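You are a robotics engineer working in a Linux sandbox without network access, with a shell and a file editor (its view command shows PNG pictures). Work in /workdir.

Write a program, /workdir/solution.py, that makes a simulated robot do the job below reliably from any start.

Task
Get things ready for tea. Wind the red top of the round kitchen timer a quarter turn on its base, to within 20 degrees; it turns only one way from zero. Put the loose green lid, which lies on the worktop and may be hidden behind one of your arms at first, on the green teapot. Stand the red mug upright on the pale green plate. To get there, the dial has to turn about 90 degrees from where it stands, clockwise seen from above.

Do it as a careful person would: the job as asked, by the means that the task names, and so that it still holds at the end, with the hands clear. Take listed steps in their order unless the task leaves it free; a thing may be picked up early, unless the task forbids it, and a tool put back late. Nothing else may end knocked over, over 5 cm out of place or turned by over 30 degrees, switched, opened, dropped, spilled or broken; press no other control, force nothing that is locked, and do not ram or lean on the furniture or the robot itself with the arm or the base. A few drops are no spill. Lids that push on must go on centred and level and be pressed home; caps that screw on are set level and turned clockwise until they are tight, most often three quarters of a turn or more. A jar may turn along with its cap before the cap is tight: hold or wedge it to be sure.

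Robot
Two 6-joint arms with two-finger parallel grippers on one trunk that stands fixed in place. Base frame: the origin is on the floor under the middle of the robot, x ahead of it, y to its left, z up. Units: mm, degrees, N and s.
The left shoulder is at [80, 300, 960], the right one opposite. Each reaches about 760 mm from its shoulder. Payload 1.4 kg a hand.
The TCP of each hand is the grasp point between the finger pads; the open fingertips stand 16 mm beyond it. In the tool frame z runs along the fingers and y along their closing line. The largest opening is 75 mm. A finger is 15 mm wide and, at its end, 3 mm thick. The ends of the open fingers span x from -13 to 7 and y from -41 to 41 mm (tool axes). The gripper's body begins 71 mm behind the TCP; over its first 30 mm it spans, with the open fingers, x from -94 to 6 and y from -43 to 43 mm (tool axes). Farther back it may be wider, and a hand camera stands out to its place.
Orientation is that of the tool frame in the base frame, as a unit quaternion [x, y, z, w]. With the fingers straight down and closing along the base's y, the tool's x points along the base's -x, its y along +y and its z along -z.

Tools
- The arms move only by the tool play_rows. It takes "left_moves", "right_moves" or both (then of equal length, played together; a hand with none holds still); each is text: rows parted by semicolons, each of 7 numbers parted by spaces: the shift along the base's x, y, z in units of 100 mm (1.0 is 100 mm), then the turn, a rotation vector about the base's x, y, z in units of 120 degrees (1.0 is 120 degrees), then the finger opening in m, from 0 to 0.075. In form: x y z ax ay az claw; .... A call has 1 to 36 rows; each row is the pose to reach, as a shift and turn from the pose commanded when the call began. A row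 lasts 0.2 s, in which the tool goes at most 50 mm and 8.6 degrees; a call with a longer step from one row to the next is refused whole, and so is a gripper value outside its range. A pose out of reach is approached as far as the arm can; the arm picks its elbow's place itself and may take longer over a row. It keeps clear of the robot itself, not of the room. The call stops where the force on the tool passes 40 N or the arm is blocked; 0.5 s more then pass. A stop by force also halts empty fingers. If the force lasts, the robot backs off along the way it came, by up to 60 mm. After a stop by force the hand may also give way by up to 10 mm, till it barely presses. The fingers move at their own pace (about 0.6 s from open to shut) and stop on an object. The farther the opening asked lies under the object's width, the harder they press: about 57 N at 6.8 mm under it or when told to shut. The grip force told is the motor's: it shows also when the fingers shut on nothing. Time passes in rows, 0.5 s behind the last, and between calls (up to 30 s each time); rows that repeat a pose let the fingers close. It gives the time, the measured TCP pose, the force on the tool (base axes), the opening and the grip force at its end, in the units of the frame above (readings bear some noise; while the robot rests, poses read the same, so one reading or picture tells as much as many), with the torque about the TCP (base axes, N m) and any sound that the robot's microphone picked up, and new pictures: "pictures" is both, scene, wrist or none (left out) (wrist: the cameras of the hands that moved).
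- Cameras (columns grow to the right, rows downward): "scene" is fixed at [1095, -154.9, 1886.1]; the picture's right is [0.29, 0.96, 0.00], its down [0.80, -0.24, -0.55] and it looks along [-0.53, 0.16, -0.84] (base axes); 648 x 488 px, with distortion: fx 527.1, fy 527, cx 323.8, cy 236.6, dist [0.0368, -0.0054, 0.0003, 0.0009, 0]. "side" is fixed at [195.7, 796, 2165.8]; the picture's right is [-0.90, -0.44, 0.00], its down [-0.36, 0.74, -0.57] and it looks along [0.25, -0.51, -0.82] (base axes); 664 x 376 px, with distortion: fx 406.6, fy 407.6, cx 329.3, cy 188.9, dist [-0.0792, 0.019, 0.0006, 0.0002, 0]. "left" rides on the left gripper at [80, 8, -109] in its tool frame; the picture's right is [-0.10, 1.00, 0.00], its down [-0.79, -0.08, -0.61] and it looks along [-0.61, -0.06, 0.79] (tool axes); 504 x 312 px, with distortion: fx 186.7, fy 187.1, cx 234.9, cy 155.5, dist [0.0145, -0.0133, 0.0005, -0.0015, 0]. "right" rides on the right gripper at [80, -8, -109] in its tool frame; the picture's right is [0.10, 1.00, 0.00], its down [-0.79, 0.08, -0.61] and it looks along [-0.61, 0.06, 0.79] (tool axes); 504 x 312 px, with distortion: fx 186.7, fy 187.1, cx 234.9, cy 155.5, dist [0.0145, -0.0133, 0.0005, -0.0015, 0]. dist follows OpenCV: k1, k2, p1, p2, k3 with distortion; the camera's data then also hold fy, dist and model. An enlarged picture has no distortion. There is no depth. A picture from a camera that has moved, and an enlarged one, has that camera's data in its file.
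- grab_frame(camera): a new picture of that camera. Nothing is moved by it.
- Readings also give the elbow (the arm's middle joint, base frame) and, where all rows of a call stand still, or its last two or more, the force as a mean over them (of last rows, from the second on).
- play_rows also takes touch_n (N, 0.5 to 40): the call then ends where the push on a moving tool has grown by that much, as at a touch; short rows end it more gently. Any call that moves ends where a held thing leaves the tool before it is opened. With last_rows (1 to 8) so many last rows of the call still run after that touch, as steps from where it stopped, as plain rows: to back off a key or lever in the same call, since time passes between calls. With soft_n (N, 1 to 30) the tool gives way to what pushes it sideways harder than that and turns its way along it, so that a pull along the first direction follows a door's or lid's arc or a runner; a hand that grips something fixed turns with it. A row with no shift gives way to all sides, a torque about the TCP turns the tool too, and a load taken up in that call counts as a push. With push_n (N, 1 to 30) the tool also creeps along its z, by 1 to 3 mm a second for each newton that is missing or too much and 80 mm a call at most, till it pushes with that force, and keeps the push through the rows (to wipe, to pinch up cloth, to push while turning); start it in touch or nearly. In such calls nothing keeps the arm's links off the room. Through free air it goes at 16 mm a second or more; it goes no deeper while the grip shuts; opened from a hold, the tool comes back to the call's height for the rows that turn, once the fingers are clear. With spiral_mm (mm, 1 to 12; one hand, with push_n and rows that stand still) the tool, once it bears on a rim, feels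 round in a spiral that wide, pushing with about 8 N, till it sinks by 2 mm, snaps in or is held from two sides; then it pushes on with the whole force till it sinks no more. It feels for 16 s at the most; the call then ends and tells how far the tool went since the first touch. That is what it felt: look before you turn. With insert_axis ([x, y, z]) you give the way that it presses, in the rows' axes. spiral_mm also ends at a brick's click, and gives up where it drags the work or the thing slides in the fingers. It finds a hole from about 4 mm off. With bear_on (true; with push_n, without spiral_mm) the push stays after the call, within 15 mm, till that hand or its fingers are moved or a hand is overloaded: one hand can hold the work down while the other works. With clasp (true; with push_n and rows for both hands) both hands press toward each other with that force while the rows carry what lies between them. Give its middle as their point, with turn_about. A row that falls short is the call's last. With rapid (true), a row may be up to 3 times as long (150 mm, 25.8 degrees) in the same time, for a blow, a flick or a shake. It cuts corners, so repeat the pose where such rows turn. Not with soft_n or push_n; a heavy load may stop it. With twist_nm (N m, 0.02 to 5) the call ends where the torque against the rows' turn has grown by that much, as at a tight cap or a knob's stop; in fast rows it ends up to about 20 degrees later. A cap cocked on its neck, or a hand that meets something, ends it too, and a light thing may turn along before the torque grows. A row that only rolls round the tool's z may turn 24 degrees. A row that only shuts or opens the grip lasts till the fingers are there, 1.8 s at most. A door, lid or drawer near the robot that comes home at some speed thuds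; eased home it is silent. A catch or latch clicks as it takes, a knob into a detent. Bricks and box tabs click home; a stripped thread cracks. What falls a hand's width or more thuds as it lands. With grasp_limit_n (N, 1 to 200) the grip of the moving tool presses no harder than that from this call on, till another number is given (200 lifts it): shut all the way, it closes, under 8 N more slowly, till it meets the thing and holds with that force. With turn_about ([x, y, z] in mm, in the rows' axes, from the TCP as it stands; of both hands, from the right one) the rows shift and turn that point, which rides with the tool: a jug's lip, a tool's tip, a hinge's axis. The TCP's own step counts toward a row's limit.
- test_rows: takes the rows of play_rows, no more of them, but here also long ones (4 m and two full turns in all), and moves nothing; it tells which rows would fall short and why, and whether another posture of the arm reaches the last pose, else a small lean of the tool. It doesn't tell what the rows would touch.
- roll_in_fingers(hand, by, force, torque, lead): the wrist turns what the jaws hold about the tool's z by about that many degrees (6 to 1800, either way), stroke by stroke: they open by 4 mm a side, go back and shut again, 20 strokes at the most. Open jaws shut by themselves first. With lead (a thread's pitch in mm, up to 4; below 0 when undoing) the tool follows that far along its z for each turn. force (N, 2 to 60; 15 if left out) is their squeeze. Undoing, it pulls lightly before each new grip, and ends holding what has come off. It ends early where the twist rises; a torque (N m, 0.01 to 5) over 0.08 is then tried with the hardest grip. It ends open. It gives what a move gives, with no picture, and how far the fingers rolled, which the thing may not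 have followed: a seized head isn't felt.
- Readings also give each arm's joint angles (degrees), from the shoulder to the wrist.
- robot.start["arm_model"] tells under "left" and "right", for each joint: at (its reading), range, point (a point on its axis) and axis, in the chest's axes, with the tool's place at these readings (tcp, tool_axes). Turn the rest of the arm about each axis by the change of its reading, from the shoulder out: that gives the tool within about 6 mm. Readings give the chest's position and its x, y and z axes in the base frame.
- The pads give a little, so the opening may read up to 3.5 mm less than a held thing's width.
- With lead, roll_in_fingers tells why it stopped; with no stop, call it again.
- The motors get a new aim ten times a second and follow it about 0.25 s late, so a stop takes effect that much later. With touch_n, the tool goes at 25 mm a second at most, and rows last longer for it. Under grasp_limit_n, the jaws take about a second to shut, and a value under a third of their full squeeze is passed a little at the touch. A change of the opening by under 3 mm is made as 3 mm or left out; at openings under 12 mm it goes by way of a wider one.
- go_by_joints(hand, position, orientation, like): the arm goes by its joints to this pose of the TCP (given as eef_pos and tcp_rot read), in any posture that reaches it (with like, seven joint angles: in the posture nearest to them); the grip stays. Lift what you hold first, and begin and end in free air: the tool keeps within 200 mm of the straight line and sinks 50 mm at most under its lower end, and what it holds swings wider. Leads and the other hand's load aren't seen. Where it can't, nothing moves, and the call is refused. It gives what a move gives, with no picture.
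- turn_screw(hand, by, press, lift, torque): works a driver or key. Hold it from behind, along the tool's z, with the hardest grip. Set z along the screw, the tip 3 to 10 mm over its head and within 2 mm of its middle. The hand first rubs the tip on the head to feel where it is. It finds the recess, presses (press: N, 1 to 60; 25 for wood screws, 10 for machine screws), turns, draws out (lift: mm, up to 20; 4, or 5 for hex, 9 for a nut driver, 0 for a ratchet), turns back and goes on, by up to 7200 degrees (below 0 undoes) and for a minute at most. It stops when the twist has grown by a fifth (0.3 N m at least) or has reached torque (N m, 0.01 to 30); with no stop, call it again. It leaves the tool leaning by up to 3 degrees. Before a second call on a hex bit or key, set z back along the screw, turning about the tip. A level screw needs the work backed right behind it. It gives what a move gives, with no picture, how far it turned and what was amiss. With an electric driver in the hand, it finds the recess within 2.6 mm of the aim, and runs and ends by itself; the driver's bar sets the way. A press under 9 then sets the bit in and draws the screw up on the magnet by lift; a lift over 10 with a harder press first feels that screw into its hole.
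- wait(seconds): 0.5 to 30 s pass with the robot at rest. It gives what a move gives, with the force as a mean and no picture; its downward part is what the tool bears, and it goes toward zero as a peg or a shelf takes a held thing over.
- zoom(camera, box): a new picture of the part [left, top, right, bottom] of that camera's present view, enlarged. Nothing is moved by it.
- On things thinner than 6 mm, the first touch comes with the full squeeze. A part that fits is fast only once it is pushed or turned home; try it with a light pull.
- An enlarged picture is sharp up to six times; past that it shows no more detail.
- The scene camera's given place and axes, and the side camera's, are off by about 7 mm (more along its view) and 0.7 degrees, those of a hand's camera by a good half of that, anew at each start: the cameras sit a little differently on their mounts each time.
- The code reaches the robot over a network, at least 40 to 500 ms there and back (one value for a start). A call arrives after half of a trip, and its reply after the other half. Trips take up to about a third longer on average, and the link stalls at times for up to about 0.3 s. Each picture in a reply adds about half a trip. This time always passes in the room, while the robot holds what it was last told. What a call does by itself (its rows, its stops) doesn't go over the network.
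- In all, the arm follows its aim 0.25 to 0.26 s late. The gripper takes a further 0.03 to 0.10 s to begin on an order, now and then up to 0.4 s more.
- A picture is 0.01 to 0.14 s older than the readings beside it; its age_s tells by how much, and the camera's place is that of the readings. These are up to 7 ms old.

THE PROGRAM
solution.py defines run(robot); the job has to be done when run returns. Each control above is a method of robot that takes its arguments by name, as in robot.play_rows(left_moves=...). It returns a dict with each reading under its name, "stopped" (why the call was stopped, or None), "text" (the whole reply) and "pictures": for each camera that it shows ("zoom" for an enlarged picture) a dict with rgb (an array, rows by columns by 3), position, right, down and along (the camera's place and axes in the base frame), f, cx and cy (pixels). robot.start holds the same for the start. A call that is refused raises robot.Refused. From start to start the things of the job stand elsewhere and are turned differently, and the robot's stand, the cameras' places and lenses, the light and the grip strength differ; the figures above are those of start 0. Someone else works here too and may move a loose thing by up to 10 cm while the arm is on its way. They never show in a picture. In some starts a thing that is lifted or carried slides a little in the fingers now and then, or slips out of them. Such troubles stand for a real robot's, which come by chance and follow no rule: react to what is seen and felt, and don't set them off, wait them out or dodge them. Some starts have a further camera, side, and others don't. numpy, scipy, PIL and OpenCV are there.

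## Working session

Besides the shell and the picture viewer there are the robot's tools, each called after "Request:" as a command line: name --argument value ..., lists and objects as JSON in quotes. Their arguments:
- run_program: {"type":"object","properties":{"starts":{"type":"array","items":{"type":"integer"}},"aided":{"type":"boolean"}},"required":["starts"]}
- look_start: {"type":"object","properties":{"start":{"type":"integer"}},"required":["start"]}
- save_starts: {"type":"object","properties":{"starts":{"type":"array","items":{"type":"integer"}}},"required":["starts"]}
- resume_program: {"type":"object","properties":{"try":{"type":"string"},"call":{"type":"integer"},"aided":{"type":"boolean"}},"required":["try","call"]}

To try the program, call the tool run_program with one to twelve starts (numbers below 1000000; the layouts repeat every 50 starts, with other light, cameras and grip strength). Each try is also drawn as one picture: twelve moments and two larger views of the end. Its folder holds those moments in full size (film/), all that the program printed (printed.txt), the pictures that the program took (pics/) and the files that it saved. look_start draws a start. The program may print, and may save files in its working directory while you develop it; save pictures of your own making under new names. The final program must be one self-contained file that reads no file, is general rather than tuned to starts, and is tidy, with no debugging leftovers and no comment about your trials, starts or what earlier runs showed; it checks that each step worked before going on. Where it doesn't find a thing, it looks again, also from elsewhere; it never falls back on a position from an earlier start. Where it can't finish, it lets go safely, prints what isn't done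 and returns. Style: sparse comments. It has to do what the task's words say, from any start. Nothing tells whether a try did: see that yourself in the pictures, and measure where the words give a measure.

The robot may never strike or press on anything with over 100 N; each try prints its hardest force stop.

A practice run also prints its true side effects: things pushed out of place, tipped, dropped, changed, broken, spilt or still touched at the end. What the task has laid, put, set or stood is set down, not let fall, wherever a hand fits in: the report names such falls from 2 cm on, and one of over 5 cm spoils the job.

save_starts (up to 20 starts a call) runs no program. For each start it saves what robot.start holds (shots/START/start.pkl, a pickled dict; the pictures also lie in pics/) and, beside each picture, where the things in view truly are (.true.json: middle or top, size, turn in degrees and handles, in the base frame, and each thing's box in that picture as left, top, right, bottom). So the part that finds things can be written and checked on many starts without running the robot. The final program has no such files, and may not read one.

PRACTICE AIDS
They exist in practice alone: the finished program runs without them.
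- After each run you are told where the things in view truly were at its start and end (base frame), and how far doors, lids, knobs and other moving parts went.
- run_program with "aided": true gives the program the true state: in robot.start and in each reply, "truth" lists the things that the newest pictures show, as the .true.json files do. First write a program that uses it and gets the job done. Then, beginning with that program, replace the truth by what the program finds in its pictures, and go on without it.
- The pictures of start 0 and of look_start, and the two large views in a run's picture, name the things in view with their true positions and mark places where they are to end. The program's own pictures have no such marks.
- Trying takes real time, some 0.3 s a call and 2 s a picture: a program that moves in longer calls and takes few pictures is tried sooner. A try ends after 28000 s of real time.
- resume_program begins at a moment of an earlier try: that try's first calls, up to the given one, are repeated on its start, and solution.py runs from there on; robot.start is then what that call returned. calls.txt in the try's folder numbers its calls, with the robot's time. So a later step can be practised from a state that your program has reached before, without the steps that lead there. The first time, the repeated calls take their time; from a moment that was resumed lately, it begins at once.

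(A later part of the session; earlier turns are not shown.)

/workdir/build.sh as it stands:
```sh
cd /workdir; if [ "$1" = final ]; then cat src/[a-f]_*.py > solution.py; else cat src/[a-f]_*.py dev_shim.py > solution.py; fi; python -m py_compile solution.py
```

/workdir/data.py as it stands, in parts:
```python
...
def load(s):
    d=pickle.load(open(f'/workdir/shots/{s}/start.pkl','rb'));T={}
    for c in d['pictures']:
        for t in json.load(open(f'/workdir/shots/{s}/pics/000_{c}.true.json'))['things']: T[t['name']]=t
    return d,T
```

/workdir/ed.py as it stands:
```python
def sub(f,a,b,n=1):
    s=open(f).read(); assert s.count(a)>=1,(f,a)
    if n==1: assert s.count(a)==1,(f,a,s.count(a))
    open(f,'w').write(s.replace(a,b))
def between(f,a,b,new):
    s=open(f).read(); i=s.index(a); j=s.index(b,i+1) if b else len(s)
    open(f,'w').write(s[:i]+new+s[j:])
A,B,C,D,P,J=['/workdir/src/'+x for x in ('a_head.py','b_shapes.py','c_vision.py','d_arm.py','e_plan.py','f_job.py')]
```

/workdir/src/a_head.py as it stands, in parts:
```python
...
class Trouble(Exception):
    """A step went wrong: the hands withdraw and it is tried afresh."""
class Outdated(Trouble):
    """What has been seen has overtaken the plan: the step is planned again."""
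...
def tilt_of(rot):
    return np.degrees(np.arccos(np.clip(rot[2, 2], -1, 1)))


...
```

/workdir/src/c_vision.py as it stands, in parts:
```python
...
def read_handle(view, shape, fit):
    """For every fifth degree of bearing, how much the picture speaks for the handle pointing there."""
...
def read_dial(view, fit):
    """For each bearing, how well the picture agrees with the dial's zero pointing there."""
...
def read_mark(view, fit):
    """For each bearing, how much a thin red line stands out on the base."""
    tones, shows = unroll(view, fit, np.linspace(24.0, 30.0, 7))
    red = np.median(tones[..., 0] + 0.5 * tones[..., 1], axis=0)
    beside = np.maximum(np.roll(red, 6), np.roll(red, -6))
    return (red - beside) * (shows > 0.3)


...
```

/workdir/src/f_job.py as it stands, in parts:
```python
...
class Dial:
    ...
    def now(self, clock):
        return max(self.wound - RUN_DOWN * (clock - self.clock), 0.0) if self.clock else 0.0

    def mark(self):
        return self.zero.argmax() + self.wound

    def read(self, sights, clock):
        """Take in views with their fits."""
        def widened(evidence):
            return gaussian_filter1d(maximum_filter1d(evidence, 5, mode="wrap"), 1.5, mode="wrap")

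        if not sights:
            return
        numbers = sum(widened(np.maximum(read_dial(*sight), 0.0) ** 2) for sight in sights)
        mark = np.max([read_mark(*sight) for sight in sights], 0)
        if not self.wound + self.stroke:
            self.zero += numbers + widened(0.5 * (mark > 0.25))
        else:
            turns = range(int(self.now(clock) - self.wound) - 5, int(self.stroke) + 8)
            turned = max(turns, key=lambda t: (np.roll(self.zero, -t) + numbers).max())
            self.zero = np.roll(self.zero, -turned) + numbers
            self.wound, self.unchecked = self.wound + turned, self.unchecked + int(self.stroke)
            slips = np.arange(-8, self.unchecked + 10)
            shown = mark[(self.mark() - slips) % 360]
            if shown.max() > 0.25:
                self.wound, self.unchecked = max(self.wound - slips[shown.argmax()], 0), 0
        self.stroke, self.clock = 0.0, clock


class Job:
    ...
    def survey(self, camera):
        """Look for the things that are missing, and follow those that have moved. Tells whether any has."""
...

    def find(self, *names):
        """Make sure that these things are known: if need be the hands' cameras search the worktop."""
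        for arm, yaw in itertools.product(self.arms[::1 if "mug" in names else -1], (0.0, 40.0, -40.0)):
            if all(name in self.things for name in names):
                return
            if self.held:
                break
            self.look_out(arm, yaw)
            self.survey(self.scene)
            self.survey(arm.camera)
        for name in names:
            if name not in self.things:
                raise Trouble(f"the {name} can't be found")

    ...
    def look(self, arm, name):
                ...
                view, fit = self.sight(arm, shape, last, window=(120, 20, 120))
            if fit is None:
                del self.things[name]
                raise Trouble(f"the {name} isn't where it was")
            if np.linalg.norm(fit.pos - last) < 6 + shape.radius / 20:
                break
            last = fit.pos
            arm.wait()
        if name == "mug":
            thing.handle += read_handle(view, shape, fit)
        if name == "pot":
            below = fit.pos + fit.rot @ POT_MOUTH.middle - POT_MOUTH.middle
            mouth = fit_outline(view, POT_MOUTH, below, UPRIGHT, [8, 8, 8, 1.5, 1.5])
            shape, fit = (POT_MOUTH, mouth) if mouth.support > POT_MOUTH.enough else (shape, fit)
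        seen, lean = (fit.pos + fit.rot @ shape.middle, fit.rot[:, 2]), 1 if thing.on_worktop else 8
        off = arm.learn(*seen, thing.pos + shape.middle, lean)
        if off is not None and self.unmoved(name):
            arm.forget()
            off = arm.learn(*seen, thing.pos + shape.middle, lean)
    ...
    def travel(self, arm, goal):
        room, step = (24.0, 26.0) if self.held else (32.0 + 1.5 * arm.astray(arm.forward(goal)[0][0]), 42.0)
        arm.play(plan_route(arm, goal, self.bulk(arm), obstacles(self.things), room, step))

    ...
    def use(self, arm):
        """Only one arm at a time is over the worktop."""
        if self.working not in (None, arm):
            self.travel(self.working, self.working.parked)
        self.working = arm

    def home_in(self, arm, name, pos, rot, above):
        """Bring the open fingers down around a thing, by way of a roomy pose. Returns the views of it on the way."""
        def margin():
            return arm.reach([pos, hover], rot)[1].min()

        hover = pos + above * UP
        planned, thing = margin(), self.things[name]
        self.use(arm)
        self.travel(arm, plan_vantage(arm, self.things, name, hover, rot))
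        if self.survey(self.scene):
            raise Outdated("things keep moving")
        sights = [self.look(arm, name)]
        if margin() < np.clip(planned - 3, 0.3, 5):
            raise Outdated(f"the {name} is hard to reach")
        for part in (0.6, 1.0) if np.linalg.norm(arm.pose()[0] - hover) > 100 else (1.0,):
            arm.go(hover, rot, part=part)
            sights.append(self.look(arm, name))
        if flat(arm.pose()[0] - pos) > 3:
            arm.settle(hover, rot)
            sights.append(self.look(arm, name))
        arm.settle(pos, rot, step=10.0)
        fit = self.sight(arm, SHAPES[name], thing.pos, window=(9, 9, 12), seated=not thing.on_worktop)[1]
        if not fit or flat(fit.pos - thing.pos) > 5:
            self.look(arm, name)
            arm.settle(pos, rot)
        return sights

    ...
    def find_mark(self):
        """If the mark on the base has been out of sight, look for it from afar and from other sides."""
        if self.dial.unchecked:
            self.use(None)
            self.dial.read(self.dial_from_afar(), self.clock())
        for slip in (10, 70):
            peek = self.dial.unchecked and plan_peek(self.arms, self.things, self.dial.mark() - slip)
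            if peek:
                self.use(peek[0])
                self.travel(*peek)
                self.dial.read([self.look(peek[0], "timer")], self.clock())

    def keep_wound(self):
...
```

```bash
cd /workdir && python - <<'EOF'
from ed import *
between(J,'''        """Take in views with their fits."""''','''        self.stroke, self.clock = 0.0, clock
''','''        """Take in views with their fits. The mark counts only in a view whose numbers lie where they should."""
        def widened(evidence):
            return gaussian_filter1d(maximum_filter1d(evidence, 5, mode="wrap"), 1.5, mode="wrap")

        matches = [np.maximum(read_dial(*sight), 0.0) for sight in sights]
        if not sights or self.wound and not self.stroke and np.max(matches) < 0.6:
            return
        numbers = sum(widened(match ** 2) for match in matches)
        marks = np.array([read_mark(*sight) for sight in sights])
        if not self.wound + self.stroke:
            self.zero += numbers + widened(0.5 * (marks.max(0) > 0.25))
        else:
            turns = range(int(self.now(clock) - self.wound) - 5, int(self.stroke) + 8)
            turned = max(turns, key=lambda t: (np.roll(self.zero, -t) + numbers).max())
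            self.zero = np.roll(self.zero, -turned) + numbers
            self.wound, self.unchecked = self.wound + turned, self.unchecked + int(self.stroke)
            sound = [widened(match)[self.zero.argmax()] > 0.55 for match in matches]
            slips = np.arange(-8, self.unchecked + 10)
            shown = marks[sound].max(0, initial=0.0)[(self.mark() - slips) % 360]
            if shown.max() > 0.25:
                self.wound, self.unchecked = max(self.wound - slips[shown.argmax()], 0), 0
''')
sub(J,'''    def find(self, *names):''','''    def watch(self):
        if self.survey(self.scene):
            raise Outdated("things keep moving")

    def find(self, *names):''')
sub(J,'''        if self.survey(self.scene):
            raise Outdated("things keep moving")
        sights =''','''        self.watch()
        sights =''')
sub(J,'''        if self.survey(self.scene):
            raise Outdated("things keep moving")
        for k in''','''        self.watch()
        for k in''')
sub(J,'''            self.travel(self.working, self.working.parked)
        self.working = arm
''','''            self.travel(self.working, self.working.parked)
            self.working = None
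            self.watch()
        self.working = arm
''')
sub(J,'''                self.travel(*peek)
''','''                self.travel(*peek)
                self.watch()
''')
sub(J,'''        if name == "mug":
            thing.handle += read_handle(view, shape, fit)
        if name == "pot":''','''        if thing.on_worktop and tilt_of(fit.rot) > 8 and fit.support < 0.7:
            raise Trouble(f"the {name} is partly hidden or stands aslant")
        if name == "mug":
            thing.handle += read_handle(view, shape, fit)
        if name == "pot":''')
EOF
sh build.sh; python - <<'EOF'
import pickle,numpy as np
from scipy.ndimage import gaussian_filter1d, maximum_filter1d
R=pickle.load(open('/workdir/t62.pkl','rb'));M=[r for r in R if r[5].max()>0.25]
wd=lambda e: gaussian_filter1d(maximum_filter1d(np.maximum(e,0), 5, mode="wrap"), 1.5, mode="wrap")
W=np.array([r[2] for r in M])
for off in (0,2,-2,3,-3,5):
    z=np.array([wd(r[4])[(int(round(r[6]+270-r[7]))+off)%360] for r in M]);print(off,(z[W]>.55).mean().round(2),(z[~W]>.55).mean().round(2))
EOF
grep -vE 'learn' runs/037_start100/trace.txt | cut -c1-170 | awk '$1>=62 && $1<=92'
```

```text
0 1.0 0.9
2 0.98 0.88
-2 0.99 0.89
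3 0.92 0.87
-3 0.89 0.86
5 0.42 0.16
 63  91.8   see lifted wrist off [-0.2 -0.6 -1.7] tilt [-0.2 -0.1] sup 0.73 score 0.61 
 63  91.8   hold [27.7 -0.5 31. ] tilt 1.4 to seat [-0.8 -0.5 29.3] | true [nan nan nan] None
 64  91.8   see pot wrist off [-4.9  0.8 -0. ] tilt [0.  0.4] sup 0.73 score 0.83 
 64  91.8   look: to seat [ 4.8 -0.7 28.4] | true [nan nan nan] None sup 0.98
 65  95.7   play r 2 by [-3.7  1.  -6.3] err [-0.3 -0.2 -2.8] q [14. 44. 32. 62. 91. -0.] F [-4.4 -1.2 -3.5] W 0.8
 66  98.9   play r 2 by [0.3 0.2 2.8] err [ 0.9  0.7 -2. ] q [14. 44. 32. 62. 91.  0.] F [ 0.2  0.3 -1.9] W 1.1
 67 102.1   play r 2 by [-0.9 -0.7  2. ] err [1.9 0.3 4. ] q [14. 44. 30. 62. 91. -0.] F [ 1.6  0.3 -0.2] W 1.3
 68 102.1   see lifted wrist off [0.2 0.3 1.3] tilt [ 0.3 -0.1] sup 0.74 score 0.63 
 68 102.1   hold [26.6 -0.2 30.2] tilt 1.1 to seat [ 2.7  0.7 27.4] | true [nan nan nan] None
 69 102.1   see pot wrist off [-0.3 -1.5 -1.3] tilt [-0.2  0.7] sup 0.71 score 0.82 
 69 102.1   look: to seat [ 2.7  2.  27.7] | true [nan nan nan] None sup 0.93
 70 105.8   play r 2 by [-1.8 -1.7 -5.7] err [0.  0.6 1.2] q [14. 45. 30. 63. 91. -1.] F [1.1 0.3 0.6] W 0.9
 71 105.8   see lifted wrist off [-0.  -0.1  0.3] tilt [-0.1 -0.1] sup 0.72 score 0.62 
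 71 105.8   hold [26.5 -0.3 30.1] tilt 0.2 to seat [ 0.1  0.7 23.5] | true [nan nan nan] None
 72 105.8   see pot wrist off [ 0.2 -0.5 -0.6] tilt [-0.2  0.5] sup 0.73 score 0.79 
 72 105.8   look: to seat [-0.1  1.  23.4] | true [nan nan nan] None sup 0.94
 73 111.1   play r 11 by [  0.3  -1.  -24.4] err [-1.9 -0.3 -0.1] q [14. 39. 45. 54. 91. -0.] F [-4.7 -1.8 -1.4]  0.9
 74 112.1   play r 2 by [0. 0. 0.] err [ 1.7 -0.   0.6] q [14. 39. 45. 53. 91. -0.] F [3.8 0.3 1. ]  
 75 113.1   grip 44.0 -> 43.9 0.1
 77 125.7   play r 4 by [-0.2 -0.1 31.8] err [0.1 0.6 2.3] q [14. 50. 17. 70. 91. -0.] F [-3.1 -0.8  0.5]  
 78 125.7   see lid wrist off [-6.2 -1.  -6. ] tilt [ 0.  -0.7] sup 0.62 score 0.39 
 78 125.7   see lid wrist off [-6.1 -1.  -6. ] tilt [-0.  -0.7] sup 0.61 score 0.39 
 78 125.7   see lid wrist off [-4.7 -3.8 -7.6] tilt [-6.5 -4.7] sup 0.63 score 0.40 
 78 125.7   see lid wrist off [-4.  -0.3 -7.1] tilt [ 1.6 -7.4] sup 0.65 score 0.42 
 78 125.7   see lid wrist off [-6.3  2.3 -7.6] tilt [ 7.7 -1. ] sup 0.59 score 0.39 
 78 125.7   see lid wrist off [-34.    1.3  -4. ] tilt [-2.5 -1.8] sup 0.43 score 0.56 
 78 125.7   see lid wrist off [-7.9 -3.5 -8. ] tilt [-5.9  4.1] sup 0.61 score 0.39 
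 78 125.7   see lid wrist off [-2.8 -3.7 -9.2] tilt [ -6.4 -12. ] sup 0.54 score 0.50 
 78 125.7   see lid wrist off [-3.9  3.3 -8.8] tilt [10.5 -9.8] sup 0.56 score 0.46 
 78 125.7   see lid wrist off [-32.8   6.    3.1] tilt [-4.3  1.2] sup 0.36 score 0.42 
 78 125.7   see lid wrist off [-38.4  -0.5 -10.3] tilt [-2.7 -0.9] sup 0.39 score 0.62 
 78 125.7   see lid wrist off [-16.2 -20.3  -7.7] tilt [-0.   0.8] sup 0.31 score 0.38 
 78 125.7 SITS lid False | true [nan nan nan] None
 78 125.7 RECOVER Trouble the lid doesn't sit right on the pot
 80 142.0   play r 15 by [-299.1 -134.2   42.4] err [-0.8 -0.3  0.3] q [ -0. -40. 114.  51.  90.   0.] F [-0.4 -1.1  1.3]  
 82 142.0   see pot far off [  9.7 -12.4  -1.1] tilt [0. 0.] sup 0.50 score 0.43 
 82 142.0 confirm scene pot [ 587.3 -154.6  900. ] (array([nan, nan, nan]), np.float64(340.0), np.float64(0.54)) | true [nan nan nan] yaw None tilt None
 82 142.0 plan_take ['right', 48.0, 13.9, 0.0]
 83 146.3   play r 11 by [260.1 124.2 -32.9] err [-1.6 -2.   0. ] q [14. 26. 57. 52. 91. -1.] F [-2.8 -1.  -0.6]  
 85 146.3   see lid wrist off [ 0.5  0.6 -1.9] tilt [ 0.1 -0.5] sup 0.61 score 0.45 
 85 146.3   see lid wrist off [ 0.6  0.6 -2. ] tilt [ 0.1 -0.6] sup 0.62 score 0.45 
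 85 146.3   see lid wrist off [ 2.9 -2.1 -4.1] tilt [-6.4 -5. ] sup 0.64 score 0.45 
 85 146.3   see lid wrist off [ 3.9  1.5 -3.9] tilt [ 2.1 -8.2] sup 0.63 score 0.45 
 85 146.3   see lid wrist off [ 0.7  4.  -3.8] tilt [ 8.1 -1.2] sup 0.62 score 0.44 
 85 146.3   see lid wrist off [-1.4  2.1 -4.2] tilt [3.2 6.1] sup 0.61 score 0.44 
 85 146.3   see lid wrist off [-0.7 -1.7 -4.1] tilt [-5.8  4. ] sup 0.61 score 0.44 
 85 146.3   see lid wrist off [ 5.8 -2.2 -6. ] tilt [ -6.5 -14.2] sup 0.61 score 0.45 
 85 146.3   see lid wrist off [ 4.2  5.2 -5.8] tilt [ 11.4 -11.1] sup 0.63 score 0.44 
 85 146.3   see lid wrist off [ 5.7  3.4 -7.2] tilt [6.6 1.4] sup 0.32 score 0.33 
 85 146.3   see lid wrist off [ 26.6   1.2 -18.3] tilt [-1.1  4.7] sup 0.34 score 0.26 
 85 146.3   see lid wrist off [-6.  -7.8 -5.1] tilt [-14.1  -0.3] sup 0.30 score 0.44 
 86 150.6   play r 4 by [ 41.4  12.2 -14.1] err [ 0.  -0.8 -0.1] q [14. 40. 39. 57. 91. -1.] F [-6.3 -1.5 -3.1]  
 87 150.6   see lid wrist off [-0.1  0.8  0.6] tilt [ 0.2 -0.7] sup 0.60 score 0.39 
 87 150.6   see lid wrist off [-0.1  0.9  0.6] tilt [ 0.2 -0.8] sup 0.60 score 0.38 
 87 150.6   see lid wrist off [ 1.7 -2.  -1.2] tilt [-6.4 -4.9] sup 0.61 score 0.39 
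 87 150.6   see lid wrist off [ 2.8  1.6 -1.1] tilt [ 2.  -8.2] sup 0.59 score 0.40 
 87 150.6   see lid wrist off [ 0.2  4.2 -1.2] tilt [ 8.1 -1.4] sup 0.59 score 0.39 
 87 150.6   see lid wrist off [-2.2  2.2 -1.5] tilt [3.2 5.8] sup 0.56 score 0.37 
 87 150.6   see lid wrist off [-1.4 -1.6 -1.5] tilt [-5.7  3.8] sup 0.58 score 0.38 
 87 150.6   see lid wrist off [-0.5 -0.6 -3.5] tilt [-4.2 -5.5] sup 0.30 score 0.52 
 87 150.6   see lid wrist off [ 2.7  5.2 -2.8] tilt [ 11.1 -10.5] sup 0.54 score 0.41 
 87 150.6   see lid wrist off [-31.9   4.8   4.8] tilt [ 1.8 -2. ] sup 0.34 score 0.43 
 87 150.6   see lid wrist off [-34.5  -0.2  -5.3] tilt [-2.4  0.3] sup 0.30 score 0.65 
 87 150.6   see lid wrist off [-0.4 -5.6 -3.7] tilt [-15.2   1. ] sup 0.59 score 0.38 
 88 156.8   play r 5 by [ -0.4   1.5 -31.3] err [-0.1 -0.9 -2.4] q [14. 35. 55. 45. 91. -0.] F [-2.3  0.1 -3.1] W 
 89 159.7   play r 2 by [0.1 0.9 2.4] err [-1.4 -0.2 -0.9] q [14. 34. 56. 45. 91. -1.] F [-4.1 -1.  -1.5] W 
 90 159.7   see lid wrist off [ 0.6  0.1 -0. ] tilt [ 0.6 -0.5] sup 0.54 score 0.38 
 90 159.7   see lid wrist off [ 0.7  0.2 -0. ] tilt [ 0.6 -0.5] sup 0.55 score 0.38 
 90 159.7   see lid wrist off [ 3.1 -2.3 -2.1] tilt [-5.9 -4.8] sup 0.54 score 0.39 
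 90 159.7   see lid wrist off [ 3.6  0.9 -1.9] tilt [ 2.6 -8. ] sup 0.54 score 0.39 
 90 159.7   see lid wrist off [ 1.2  3.7 -1.9] tilt [ 8.6 -1.2] sup 0.56 score 0.38 
 90 159.7   see lid wrist off [-0.1  1.9 -1.9] tilt [3.4 5.3] sup 0.51 score 0.39 
 90 159.7   see lid wrist off [ 1.4 -1.2 -2.4] tilt [-4.6  3.3] sup 0.54 score 0.39 
 90 159.7   see lid wrist off [ 5.7 -2.9 -4.3] tilt [ -6.2 -14.1] sup 0.50 score 0.39 
 90 159.7   see lid wrist off [-5.   0.1 -2.9] tilt [ 7.6 -6.4] sup 0.26 score 0.39 
 90 159.7   see lid wrist off [-30.2   4.9  -0.4] tilt [ 1.6 -1.6] sup 0.30 score 0.35 
 90 159.7   see lid wrist off [-24.9  -4.3  -5.1] tilt [-1.8 -0.7] sup 0.35 score 0.43 
 90 159.7   see lid wrist off [12.8  4.2 -5.2] tilt [-3.5 -1.5] sup 0.26 score 0.35 
 91 163.0   grip 0.0 -> 19.0 26.9
 91 163.0 plan_slide [0.0, 0.0, 0.0]
 92 165.2   play r 5 by [-0. -0. 30.] err [0.4 0.2 1.1] q [14. 39. 41. 56. 91. -1.] F [-7.6 -2.3 -3.7]  0.8
```

```bash
cd /workdir && for r in 102 103; do echo == $r; grep -E 'mug|RECOVER|MOVED|plan_' runs/037_start$r/trace.txt | cut -c1-150 | head -24; done; echo == 107; grep -E 'DIAL|RECOVER|MOVED|plan_|SITS' runs/037_start107/trace.txt | cut -c1-100
```

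```text
== 102
  9   6.9   see mug far off [-9.4  3.9 12.3] tilt [-0. -0.] sup 0.84 score 0.81 
  9   6.9 confirm scene mug [650. 195. 900.] (array([nan, nan, nan]), np.float64(90.0), np.float64(0.53)) | true [nan nan nan] yaw None tilt None
 12   6.9 plan_stroke ['left', 46.0, 11.9, 51.5]
 31  36.6 plan_stroke ['left', 46.0, 11.9, 52.0]
 55  71.2 plan_take ['right', 54.0, -7.1, 0.0]
 70  96.0 plan_slide [0.0, 0.0, 0.0]
 72  97.6 plan_put [19.6]
 97 156.5 plan_take ['left', 48.0, -25.2, -1.0]
106 177.1   see mug wrist off [-2.6  0.4 -0.4] tilt [-0.5 -0.2] sup 0.89 score 0.91 
108 180.2   see mug wrist off [-52.  -17.2  11.1] tilt [-0.6  1.1] sup 0.17 score 0.32 
109 180.2   see mug wrist off [-30.3 -56.6   0.1] tilt [-0.7 -0.7] sup 0.72 score 0.73 WIDE
111 182.1   see mug wrist off [-1.4  0.8  1. ] tilt [-0.6  0.1] sup 0.73 score 0.70 
111 182.1   learn l [ 0.2  0.1  0.4  3.   0.4 -1.4 -7.3 -9.3  0.8] MOVED [-31.7 -55.2   0. ]
112 182.1   see mug far off [-12.7 -11.5   1.8] tilt [0. 0.] sup 0.06 score 0.16 
112 182.1 confirm scene mug [647.4 194.1 900. ] None | true [nan nan nan] yaw None tilt None
112 182.1 RECOVER Outdated the mug keeps moving
112 182.1 plan_take ['left', 42.0, -31.2, -1.0]
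116 185.8   see mug far off [-1.6 -1.6  0. ] tilt [0. 0.] sup 0.14 score 0.55 
116 185.8 confirm scene mug [550.7 123.8 900. ] None | true [nan nan nan] yaw None tilt None
117 185.8   see mug wrist off [-0.3 -0.3  1.8] tilt [-0.5 -0.2] sup 0.69 score 0.63 
119 192.4   see mug wrist off [ 0.8 -1.4  1. ] tilt [-0.4 -0.2] sup 0.64 score 0.66 
121 198.9   see mug wrist off [ 0.7  0.8 -1.3] tilt [-0.4 -0.1] sup 0.56 score 0.56 
122 201.0 plan_slide [0.0, 0.0, 0.0]
124 203.5   see mug wrist off [ 0.  -1.  -1.4] tilt [-1.1  0. ] sup 0.76 score 0.74 
== 103
  9   7.7   see mug far off [1.4 2.  1.6] tilt [-0. -0.] sup 0.77 score 0.95 
  9   7.7 confirm scene mug [650. 200. 900.] (array([nan, nan, nan]), np.float64(90.0), np.float64(0.0)) | true [nan nan nan] yaw None tilt None
 12   7.7 plan_stroke ['left', 46.0, -4.9, 51.5]
 31  44.8 plan_stroke ['left', 46.0, -4.9, 52.0]
 46  71.9 plan_take ['right', 44.0, -15.9, 0.0]
 63 101.1 plan_slide [0.0, 0.0, 0.0]
 65 102.9 plan_put [9.5]
 80 127.6 plan_take ['left', 51.0, -14.6, -1.0]
 86 139.8   see mug wrist off [-5.5 -0.9 -0.2] tilt [ 0.2 -0.3] sup 0.91 score 0.90 
 86 139.8 RECOVER Outdated the mug keeps moving
 86 139.8 plan_take ['left', 48.0, 5.4, 1.0]
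 89 144.3   see mug far off [-3.9  7.5  5.9] tilt [-0. -0.] sup 0.78 score 0.88 
 89 144.3 confirm scene mug [591.8 185.3 900. ] (array([nan, nan, nan]), np.float64(85.0), np.float64(0.0)) | true [nan nan nan] yaw None tilt None
 89 144.3 RECOVER Outdated things keep moving
 89 144.3 plan_take ['left', 36.0, -22.1, -1.0]
 92 149.1   see mug wrist off [0.  0.7 1.6] tilt [ 0.6 -0.2] sup 0.91 score 0.85 
 92 149.1 RECOVER Outdated the mug keeps moving
 92 149.1 plan_take ['left', 36.0, 2.9, 1.0]
 95 152.9   see mug wrist off [ 0.6  3.3 -0.3] tilt [ 0.4 -0.1] sup 0.85 score 0.86 
 97 157.7   see mug wrist off [ 0.6 -0.9  0.1] tilt [0.4 0.3] sup 0.85 score 0.79 
 99 164.5   see mug wrist off [ 0.2 -1.3  0. ] tilt [ 0.1 -0.1] sup 0.79 score 0.80 
100 167.1 plan_slide [0.0, 0.0, 0.0]
102 169.7   see mug wrist off [ 0.6 -1.1  0.1] tilt [-0.5 -0. ] sup 0.92 score 0.88 
102 169.7 plan_put [19.1]
== 107
 12   8.4 plan_stroke ['right', 61.0, 49.1, 25.8]
 17  21.8 RECOVER Outdated the timer is hard to reach
 17  21.8 plan_stroke ['left', 61.0, 29.4, 17.2]
 29  46.5 DIAL 0 zero 187 unchecked 0 marks [1.  0.9 1. ] | true None base None
 35  58.5 DIAL 16 zero 170 unchecked 0 marks [1. 0.] | true None base None
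 35  58.5 plan_stroke ['left', 58.0, 29.4, 17.4]
 43  78.1 DIAL 15 zero 170 unchecked 0 marks [1.  0.9] | true None base None
 49  90.3 DIAL 30 zero 155 unchecked 0 marks [1. 0.] | true None base None
 49  90.3 plan_stroke ['left', 58.0, 29.4, 18.2]
 60 116.1 DIAL 28 zero 156 unchecked 0 marks [1.  0.9 0.9] | true None base None
 66 128.4 DIAL 44 zero 140 unchecked 0 marks [0.9 0. ] | true None base None
 66 128.4 plan_stroke ['left', 58.0, 29.4, 19.7]
 74 146.2 DIAL 42 zero 141 unchecked 0 marks [1.  0.8] | true None base None
 80 158.5 DIAL 59 zero 124 unchecked 0 marks [0.9 0. ] | true None base None
 80 158.5 plan_stroke ['left', 58.0, 29.4, 14.7]
 88 175.7 DIAL 59 zero 124 unchecked 0 marks [0.9 0.9] | true None base None
 94 187.6 DIAL 70 zero 112 unchecked 0 marks [0.9 0. ] | true None base None
 94 187.6 plan_stroke ['left', 58.0, 29.4, 16.5]
102 204.7 DIAL 68 zero 113 unchecked 0 marks [0.9 0.9] | true None base None
108 216.7 DIAL 82 zero 99 unchecked 0 marks [1. 0.] | true None base None
108 216.7 plan_stroke ['left', 58.0, 29.4, 10.5]
116 233.6 DIAL 81 zero 99 unchecked 0 marks [0.9 0.9] | true None base None
122 245.1 DIAL 89 zero 91 unchecked 0 marks [0.9 0. ] | true None base None
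122 245.1 plan_stroke ['left', 58.0, 29.4, 14.0]
133 268.3 DIAL 88 zero 91 unchecked 0 marks [0.9 0.9 0.9] | true None base None
139 280.2 DIAL 99 zero 80 unchecked 0 marks [1. 0.] | true None base None
139 280.2 plan_take ['right', 50.0, -10.0, 0.0]
153 309.4 plan_slide [0.0, 0.0, 0.0]
155 311.4 plan_put [10.9]
167 333.3 SITS lid True | true [nan nan nan] None
167 333.3 plan_take ['left', 36.0, -11.8, 1.0]
177 361.2 plan_slide [0.0, 0.0, 0.0]
179 363.3 plan_put [27.0]
193 399.2 SITS mug True | true [nan nan nan] None
```

Request:
run_program --starts '[105,112,113,114,115,116,117,118,119,120,121,122]' --aided false

```text
start 105: the program ran to its end; ended at 214 s after 128 calls; force stops 0; side effects: none; picture: runs/038_start105/film.png
truly, at the start (base frame, mm): dial middle [567.0, 38.0, 948.0], turned to 0.0 degrees (shut 0.0, open 355.0); teapot lid middle [647.0, -376.0, 920.0], turned 28.0 degrees; teapot middle [569.0, -154.0, 959.0], turned 131.0 degrees; mug middle [572.0, 162.0, 947.0], turned -61.0 degrees; side plate middle [559.0, 393.0, 910.0], turned -102.0 degrees; kitchen timer middle [567.0, 38.0, 917.0], turned -3.0 degrees; sponge middle [825.0, -199.0, 914.0]
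truly, at the end (base frame, mm): dial middle [566.0, 37.0, 948.0], turned to 84.9 degrees (shut 0.0, open 355.0); teapot lid middle [567.0, -149.0, 1029.0], turned 52.0 degrees; teapot middle [569.0, -154.0, 959.0], turned 131.0 degrees; mug middle [571.0, 383.0, 954.0], turned -48.0 degrees; side plate middle [559.0, 393.0, 910.0], turned -102.0 degrees; kitchen timer middle [566.0, 37.0, 917.0], turned -4.0 degrees
truly, parts that move: dial turns from 0 (shut) to 355 (open) degrees: 0 at the start, 0 to 98.6 on the way, 84.9 at the end; spray rocker turns from 12 (shut) to 0 (open) degrees: 0 at the start, 0 to 0 on the way, 0 at the end; spray head slides from 0 (shut) to 150 (open) mm: -0 at the start, -0 to -0 on the way, -0 at the end; pause button slides from 3 (shut) to 0 (open) mm: -0 at the start, -0 to -0 on the way, -0 at the end

start 112: the program ran to its end; ended at 204 s after 133 calls; force stops 0; side effects: none; picture: runs/038_start112/film.png
truly, at the start (base frame, mm): dial middle [530.0, 35.0, 948.0], turned to 0.0 degrees (shut 0.0, open 355.0); teapot lid middle [642.0, -400.0, 920.0], turned 166.0 degrees; teapot middle [617.0, -160.0, 959.0], turned -47.0 degrees; mug middle [537.0, 209.0, 947.0], turned -53.0 degrees; side plate middle [557.0, 439.0, 910.0], turned -42.0 degrees; kitchen timer middle [530.0, 35.0, 917.0], turned -17.0 degrees
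truly, at the end (base frame, mm): dial middle [529.0, 36.0, 948.0], turned to 87.5 degrees (shut 0.0, open 355.0); teapot lid middle [584.0, -240.0, 1029.0], turned -177.0 degrees; teapot middle [579.0, -239.0, 959.0], turned -45.0 degrees; mug middle [574.0, 434.0, 954.0], turned -29.0 degrees; side plate middle [557.0, 439.0, 910.0], turned -42.0 degrees; kitchen timer middle [529.0, 36.0, 917.0], turned -18.0 degrees
truly, parts that move: dial turns from 0 (shut) to 355 (open) degrees: 0 at the start, 0 to 101.4 on the way, 87.5 at the end; spray rocker turns from 12 (shut) to 0 (open) degrees: 0 at the start, 0 to 0 on the way, 0 at the end; spray head slides from 0 (shut) to 150 (open) mm: -0 at the start, -0 to -0 on the way, -0 at the end; pause button slides from 3 (shut) to 0 (open) mm: -0 at the start, -0 to -0 on the way, -0 at the end; toaster browning dial turns from 0 (shut) to 250 (open) degrees: 100 at the start, 100 to 100 on the way, 100 at the end
recover things keep moving

start 113: the program ran to its end; ended at 371 s after 216 calls; force stops 0; side effects: none; picture: runs/038_start113/film.png
truly, at the start (base frame, mm): dial middle [523.0, 87.0, 948.0], turned to 0.0 degrees (shut 0.0, open 355.0); teapot lid middle [654.0, -323.0, 920.0], turned 127.0 degrees; teapot middle [609.0, -102.0, 959.0], turned 138.0 degrees; mug middle [589.0, 213.0, 947.0], turned -93.0 degrees; side plate middle [548.0, 478.0, 910.0], turned 91.0 degrees; kitchen timer middle [523.0, 87.0, 917.0], turned 168.0 degrees
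truly, at the end (base frame, mm): dial middle [523.0, 87.0, 948.0], turned to 94.0 degrees (shut 0.0, open 355.0); teapot lid middle [605.0, -102.0, 1029.0], turned -174.0 degrees; teapot middle [609.0, -102.0, 959.0], turned 138.0 degrees; mug middle [548.0, 462.0, 954.0], turned -72.0 degrees; side plate middle [548.0, 478.0, 910.0], turned 91.0 degrees; kitchen timer middle [523.0, 87.0, 917.0], turned 166.0 degrees
truly, parts that move: dial turns from 0 (shut) to 355 (open) degrees: 0 at the start, 0 to 100.4 on the way, 94 at the end; spray rocker turns from 12 (shut) to 0 (open) degrees: 0 at the start, 0 to 0 on the way, 0 at the end; spray head slides from 0 (shut) to 150 (open) mm: -0 at the start, -0 to -0 on the way, -0 at the end; pause button slides from 3 (shut) to 0 (open) mm: -0 at the start, -0 to -0 on the way, -0 at the end; tap spout turns from -29 (shut) to 75 (open) degrees: -29.3 at the start, -29.3 to -29.3 on the way, -29.3 at the end
recover the right arm stopped: stopped in row 6 (right hand): the held thing l
recover the right arm stopped: stopped in row 5 (right hand): the held thing l
recover the mug keeps moving
recover the mug slides in the fingers
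recover the mug keeps moving
recover the left arm stopped: stopped in row 7 (left hand): the held thing lef

start 114: the program ran to its end; ended at 191 s after 116 calls; force stops 0; side effects: none; picture: runs/038_start114/film.png
truly, at the start (base frame, mm): dial middle [544.0, 105.0, 948.0], turned to 0.0 degrees (shut 0.0, open 355.0); teapot lid middle [642.0, -399.0, 920.0], turned -99.0 degrees; teapot middle [608.0, -160.0, 959.0], turned 153.0 degrees; mug middle [663.0, 252.0, 947.0], turned -94.0 degrees; side plate middle [551.0, 451.0, 910.0], turned -174.0 degrees; kitchen timer middle [544.0, 105.0, 917.0], turned -6.0 degrees; sponge middle [825.0, -273.0, 914.0]
truly, at the end (base frame, mm): dial middle [544.0, 105.0, 948.0], turned to 85.9 degrees (shut 0.0, open 355.0); teapot lid middle [607.0, -156.0, 1029.0], turned -74.0 degrees; teapot middle [608.0, -160.0, 959.0], turned 153.0 degrees; mug middle [551.0, 436.0, 954.0], turned -80.0 degrees; side plate middle [551.0, 451.0, 910.0], turned -174.0 degrees; kitchen timer middle [544.0, 105.0, 917.0], turned -7.0 degrees
truly, parts that move: dial turns from 0 (shut) to 355 (open) degrees: 0 at the start, 0 to 99 on the way, 85.9 at the end; spray rocker turns from 12 (shut) to 0 (open) degrees: 0 at the start, 0 to 0 on the way, 0 at the end; spray head slides from 0 (shut) to 150 (open) mm: -0 at the start, -0 to -0 on the way, -0 at the end; pause button slides from 3 (shut) to 0 (open) mm: -0 at the start, -0 to -0 on the way, -0 at the end; strainer knob slides from 0 (shut) to 4 (open) mm: 0 at the start, 0 to 0 on the way, 0 at the end; toaster browning dial turns from 0 (shut) to 250 (open) degrees: 100 at the start, 100 to 100 on the way, 100 at the end; top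 drawer slides from 0 (shut) to 475 (open) mm: 0 at the start, 0 to 0 on the way, 0 at the end

start 115: the program ran to its end; ended at 242 s after 155 calls; force stops 0; side effects: none; picture: runs/038_start115/film.png
truly, at the start (base frame, mm): dial middle [627.0, 34.0, 948.0], turned to 0.0 degrees (shut 0.0, open 355.0); teapot lid middle [665.0, -399.0, 920.0], turned -70.0 degrees; teapot middle [609.0, -173.0, 959.0], turned 59.0 degrees; mug middle [528.0, 175.0, 947.0], turned 52.0 degrees; side plate middle [579.0, 444.0, 910.0], turned 178.0 degrees; kitchen timer middle [627.0, 34.0, 917.0], turned -57.0 degrees
truly, at the end (base frame, mm): dial middle [635.0, 33.0, 948.0], turned to 87.3 degrees (shut 0.0, open 355.0); teapot lid middle [613.0, -170.0, 1029.0], turned -49.0 degrees; teapot middle [609.0, -173.0, 959.0], turned 59.0 degrees; mug middle [586.0, 460.0, 954.0], turned 67.0 degrees; side plate middle [579.0, 444.0, 910.0], turned 178.0 degrees
truly, parts that move: dial turns from 0 (shut) to 355 (open) degrees: 0 at the start, 0 to 99.8 on the way, 87.3 at the end; spray rocker turns from 12 (shut) to 0 (open) degrees: 0 at the start, 0 to 0 on the way, 0 at the end; spray head slides from 0 (shut) to 150 (open) mm: -0 at the start, -0 to -0 on the way, -0 at the end; pause button slides from 3 (shut) to 0 (open) mm: -0 at the start, -0 to -0 on the way, -0 at the end; toaster browning dial turns from 0 (shut) to 250 (open) degrees: 100 at the start, 100 to 100 on the way, 100 at the end
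recover the mug keeps moving

start 116: the program ran to its end; ended at 210 s after 144 calls; force stops 0; side effects: none; picture: runs/038_start116/film.png
truly, at the start (base frame, mm): dial middle [439.0, -40.0, 948.0], turned to 0.0 degrees (shut 0.0, open 355.0); teapot lid middle [480.0, -447.0, 920.0], turned -6.0 degrees; teapot middle [448.0, -243.0, 959.0], turned -70.0 degrees; mug middle [495.0, 155.0, 947.0], turned -103.0 degrees; side plate middle [461.0, 381.0, 910.0], turned -51.0 degrees; kitchen timer middle [439.0, -40.0, 917.0], turned -41.0 degrees
truly, at the end (base frame, mm): dial middle [439.0, -39.0, 948.0], turned to 83.7 degrees (shut 0.0, open 355.0); teapot lid middle [449.0, -245.0, 1029.0], turned 31.0 degrees; teapot middle [446.0, -243.0, 959.0], turned -75.0 degrees; mug middle [465.0, 368.0, 954.0], turned -73.0 degrees; side plate middle [461.0, 381.0, 910.0], turned -51.0 degrees; kitchen timer middle [439.0, -39.0, 917.0], turned -42.0 degrees; sponge middle [675.0, -229.0, 914.0]
truly, parts that move: dial turns from 0 (shut) to 355 (open) degrees: 0 at the start, 0 to 99.5 on the way, 83.7 at the end; spray rocker turns from 12 (shut) to 0 (open) degrees: 0 at the start, 0 to 0 on the way, 0 at the end; spray head slides from 0 (shut) to 150 (open) mm: -0 at the start, -0 to -0 on the way, -0 at the end; strainer knob slides from 0 (shut) to 4 (open) mm: 0 at the start, 0 to 0 on the way, 0 at the end; tap spout turns from -29 (shut) to 75 (open) degrees: -29.3 at the start, -29.3 to -29.3 on the way, -29.3 at the end; toaster browning dial turns from 0 (shut) to 250 (open) degrees: 100 at the start, 100 to 100 on the way, 100 at the end; toaster cancel button slides from 0 (shut) to 2 (open) mm: -0 at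 the start, -0 to -0 on the way, -0 at the end
recover the lid keeps moving
recover the lid doesn't sit right on the pot
recover the mug keeps moving

start 117: the program ran to its end; ended at 239 s after 122 calls; force stops 0; side effects: none; picture: runs/038_start117/film.png
truly, at the start (base frame, mm): dial middle [561.0, 131.0, 948.0], turned to 0.0 degrees (shut 0.0, open 355.0); teapot lid middle [708.0, -344.0, 920.0], turned -180.0 degrees; teapot middle [671.0, -99.0, 959.0], turned 6.0 degrees; mug middle [686.0, 213.0, 947.0], turned 59.0 degrees; side plate middle [622.0, 424.0, 910.0], turned -9.0 degrees; kitchen timer middle [561.0, 131.0, 917.0], turned 96.0 degrees
truly, at the end (base frame, mm): dial middle [561.0, 131.0, 948.0], turned to 82.7 degrees (shut 0.0, open 355.0); teapot lid middle [673.0, -97.0, 1029.0], turned -147.0 degrees; teapot middle [671.0, -99.0, 959.0], turned 6.0 degrees; mug middle [621.0, 443.0, 954.0], turned 94.0 degrees; side plate middle [622.0, 424.0, 910.0], turned -9.0 degrees; kitchen timer middle [561.0, 131.0, 917.0], turned 95.0 degrees
truly, parts that move: dial turns from 0 (shut) to 355 (open) degrees: 0 at the start, 0 to 99.5 on the way, 82.7 at the end; spray rocker turns from 12 (shut) to 0 (open) degrees: 0 at the start, 0 to 0 on the way, 0 at the end; spray head slides from 0 (shut) to 150 (open) mm: -0 at the start, -0 to -0 on the way, -0 at the end; pause button slides from 3 (shut) to 0 (open) mm: -0 at the start, -0 to -0 on the way, -0 at the end

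start 118: the program ran to its end; ended at 171 s after 113 calls; force stops 0; side effects: none; picture: runs/038_start118/film.png
truly, at the start (base frame, mm): dial middle [543.0, 6.0, 948.0], turned to 0.0 degrees (shut 0.0, open 355.0); teapot lid middle [645.0, -390.0, 920.0], turned -90.0 degrees; teapot middle [582.0, -188.0, 959.0], turned -104.0 degrees; mug middle [598.0, 231.0, 947.0], turned -176.0 degrees; side plate middle [559.0, 517.0, 910.0], turned 98.0 degrees; kitchen timer middle [543.0, 6.0, 917.0], turned 154.0 degrees
truly, at the end (base frame, mm): dial middle [543.0, 7.0, 948.0], turned to 89.5 degrees (shut 0.0, open 355.0); teapot lid middle [583.0, -190.0, 1029.0], turned -69.0 degrees; teapot middle [582.0, -188.0, 959.0], turned -104.0 degrees; mug middle [544.0, 514.0, 954.0], turned -156.0 degrees; side plate middle [559.0, 517.0, 910.0], turned 98.0 degrees; kitchen timer middle [543.0, 7.0, 917.0], turned 153.0 degrees
truly, parts that move: dial turns from 0 (shut) to 355 (open) degrees: 0 at the start, 0 to 100.9 on the way, 89.5 at the end; spray rocker turns from 12 (shut) to 0 (open) degrees: 0 at the start, 0 to 0 on the way, 0 at the end; spray head slides from 0 (shut) to 150 (open) mm: -0 at the start, -0 to -0 on the way, -0 at the end; pause button slides from 3 (shut) to 0 (open) mm: -0 at the start, -0 to -0 on the way, -0 at the end; top drawer slides from 0 (shut) to 475 (open) mm: 0 at the start, 0 to 0 on the way, 0 at the end; toaster browning dial turns from 0 (shut) to 250 (open) degrees: 100 at the start, 100 to 100 on the way, 100 at the end; toaster cancel button slides from 0 (shut) to 2 (open) mm: -0 at the start, -0 to -0 on the way, -0 at the end
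recover the lid keeps moving

start 119: the program ran to its end; ended at 188 s after 112 calls; force stops 0; side effects: none; picture: runs/038_start119/film.png
truly, at the start (base frame, mm): dial middle [495.0, 25.0, 948.0], turned to 0.0 degrees (shut 0.0, open 355.0); teapot lid middle [626.0, -394.0, 920.0], turned -172.0 degrees; teapot middle [570.0, -195.0, 959.0], turned -87.0 degrees; mug middle [542.0, 158.0, 947.0], turned 56.0 degrees; side plate middle [557.0, 392.0, 910.0], turned -61.0 degrees; kitchen timer middle [495.0, 25.0, 917.0], turned 164.0 degrees
truly, at the end (base frame, mm): dial middle [496.0, 25.0, 948.0], turned to 88.0 degrees (shut 0.0, open 355.0); teapot lid middle [573.0, -199.0, 1029.0], turned -172.0 degrees; teapot middle [570.0, -195.0, 959.0], turned -87.0 degrees; mug middle [559.0, 409.0, 954.0], turned 85.0 degrees; side plate middle [557.0, 392.0, 910.0], turned -61.0 degrees; kitchen timer middle [496.0, 25.0, 917.0], turned 162.0 degrees
truly, parts that move: dial turns from 0 (shut) to 355 (open) degrees: 0 at the start, 0 to 101.1 on the way, 88 at the end; spray rocker turns from 12 (shut) to 0 (open) degrees: 0 at the start, 0 to 0 on the way, 0 at the end; spray head slides from 0 (shut) to 150 (open) mm: -0 at the start, -0 to -0 on the way, -0 at the end; pause button slides from 3 (shut) to 0 (open) mm: -0 at the start, -0 to -0 on the way, -0 at the end

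start 120: the program ran to its end; ended at 209 s after 110 calls; force stops 0; side effects: none; picture: runs/038_start120/film.png
truly, at the start (base frame, mm): dial middle [625.0, 31.0, 948.0], turned to 0.0 degrees (shut 0.0, open 355.0); teapot lid middle [637.0, -375.0, 920.0], turned 175.0 degrees; teapot middle [585.0, -176.0, 959.0], turned -90.0 degrees; mug middle [655.0, 191.0, 947.0], turned 46.0 degrees; side plate middle [614.0, 404.0, 910.0], turned 172.0 degrees; kitchen timer middle [625.0, 31.0, 917.0], turned -107.0 degrees; sponge middle [780.0, -241.0, 914.0]
truly, at the end (base frame, mm): dial middle [626.0, 31.0, 948.0], turned to 86.0 degrees (shut 0.0, open 355.0); teapot lid middle [587.0, -178.0, 1029.0], turned -170.0 degrees; teapot middle [585.0, -176.0, 959.0], turned -90.0 degrees; mug middle [611.0, 419.0, 954.0], turned 83.0 degrees; side plate middle [614.0, 404.0, 910.0], turned 172.0 degrees
truly, parts that move: dial turns from 0 (shut) to 355 (open) degrees: 0 at the start, 0 to 99.7 on the way, 86 at the end; spray rocker turns from 12 (shut) to 0 (open) degrees: 0 at the start, 0 to 0 on the way, 0 at the end; spray head slides from 0 (shut) to 150 (open) mm: -0 at the start, -0 to -0 on the way, -0 at the end; pause button slides from 3 (shut) to 0 (open) mm: -0 at the start, -0 to -0 on the way, -0 at the end; strainer knob slides from 0 (shut) to 4 (open) mm: 0 at the start, 0 to 0 on the way, 0 at the end; toaster browning dial turns from 0 (shut) to 250 (open) degrees: 100 at the start, 100 to 100 on the way, 100 at the end

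start 121: the program ran to its end; ended at 206 s after 126 calls; force stops 0; side effects: none; picture: runs/038_start121/film.png
truly, at the start (base frame, mm): dial middle [600.0, 145.0, 948.0], turned to 0.0 degrees (shut 0.0, open 355.0); teapot lid middle [657.0, -327.0, 920.0], turned -104.0 degrees; teapot middle [620.0, -103.0, 959.0], turned 97.0 degrees; mug middle [601.0, 263.0, 947.0], turned 132.0 degrees; side plate middle [624.0, 476.0, 910.0], turned -106.0 degrees; kitchen timer middle [600.0, 145.0, 917.0], turned 3.0 degrees
truly, at the end (base frame, mm): dial middle [599.0, 146.0, 948.0], turned to 86.9 degrees (shut 0.0, open 355.0); teapot lid middle [619.0, -98.0, 1029.0], turned -83.0 degrees; teapot middle [620.0, -103.0, 959.0], turned 97.0 degrees; mug middle [612.0, 489.0, 954.0], turned 130.0 degrees; side plate middle [624.0, 476.0, 910.0], turned -106.0 degrees; kitchen timer middle [599.0, 146.0, 917.0], turned 0.0 degrees
truly, parts that move: dial turns from 0 (shut) to 355 (open) degrees: 0 at the start, 0 to 99.3 on the way, 86.9 at the end; spray rocker turns from 12 (shut) to 0 (open) degrees: 0 at the start, 0 to 0 on the way, 0 at the end; spray head slides from 0 (shut) to 150 (open) mm: -0 at the start, -0 to -0 on the way, -0 at the end; pause button slides from 3 (shut) to 0 (open) mm: -0 at the start, -0 to -0 on the way, -0 at the end; toaster browning dial turns from 0 (shut) to 250 (open) degrees: 100 at the start, 100 to 100 on the way, 100 at the end

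start 122: the program ran to its end; ended at 145 s after 101 calls; force stops 0; side effects: none; picture: runs/038_start122/film.png
truly, at the start (base frame, mm): dial middle [447.0, 110.0, 948.0], turned to 0.0 degrees (shut 0.0, open 355.0); teapot lid middle [604.0, -343.0, 920.0], turned 137.0 degrees; teapot middle [574.0, -122.0, 959.0], turned -105.0 degrees; mug middle [614.0, 240.0, 947.0], turned 0.0 degrees; side plate middle [497.0, 487.0, 910.0], turned 4.0 degrees; kitchen timer middle [447.0, 110.0, 917.0], turned -115.0 degrees
truly, at the end (base frame, mm): dial middle [447.0, 109.0, 948.0], turned to 90.2 degrees (shut 0.0, open 355.0); teapot lid middle [574.0, -123.0, 1029.0], turned 160.0 degrees; teapot middle [574.0, -122.0, 959.0], turned -105.0 degrees; mug middle [512.0, 495.0, 954.0], turned 33.0 degrees; side plate middle [497.0, 487.0, 910.0], turned 4.0 degrees; kitchen timer middle [447.0, 109.0, 917.0], turned -117.0 degrees
truly, parts that move: dial turns from 0 (shut) to 355 (open) degrees: 0 at the start, 0 to 98.7 on the way, 90.2 at the end; spray rocker turns from 12 (shut) to 0 (open) degrees: 0 at the start, 0 to 0 on the way, 0 at the end; spray head slides from 0 (shut) to 150 (open) mm: -0 at the start, -0 to -0 on the way, -0 at the end; tap spout turns from -29 (shut) to 75 (open) degrees: -29.3 at the start, -29.3 to -29.3 on the way, -29.3 at the end
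```

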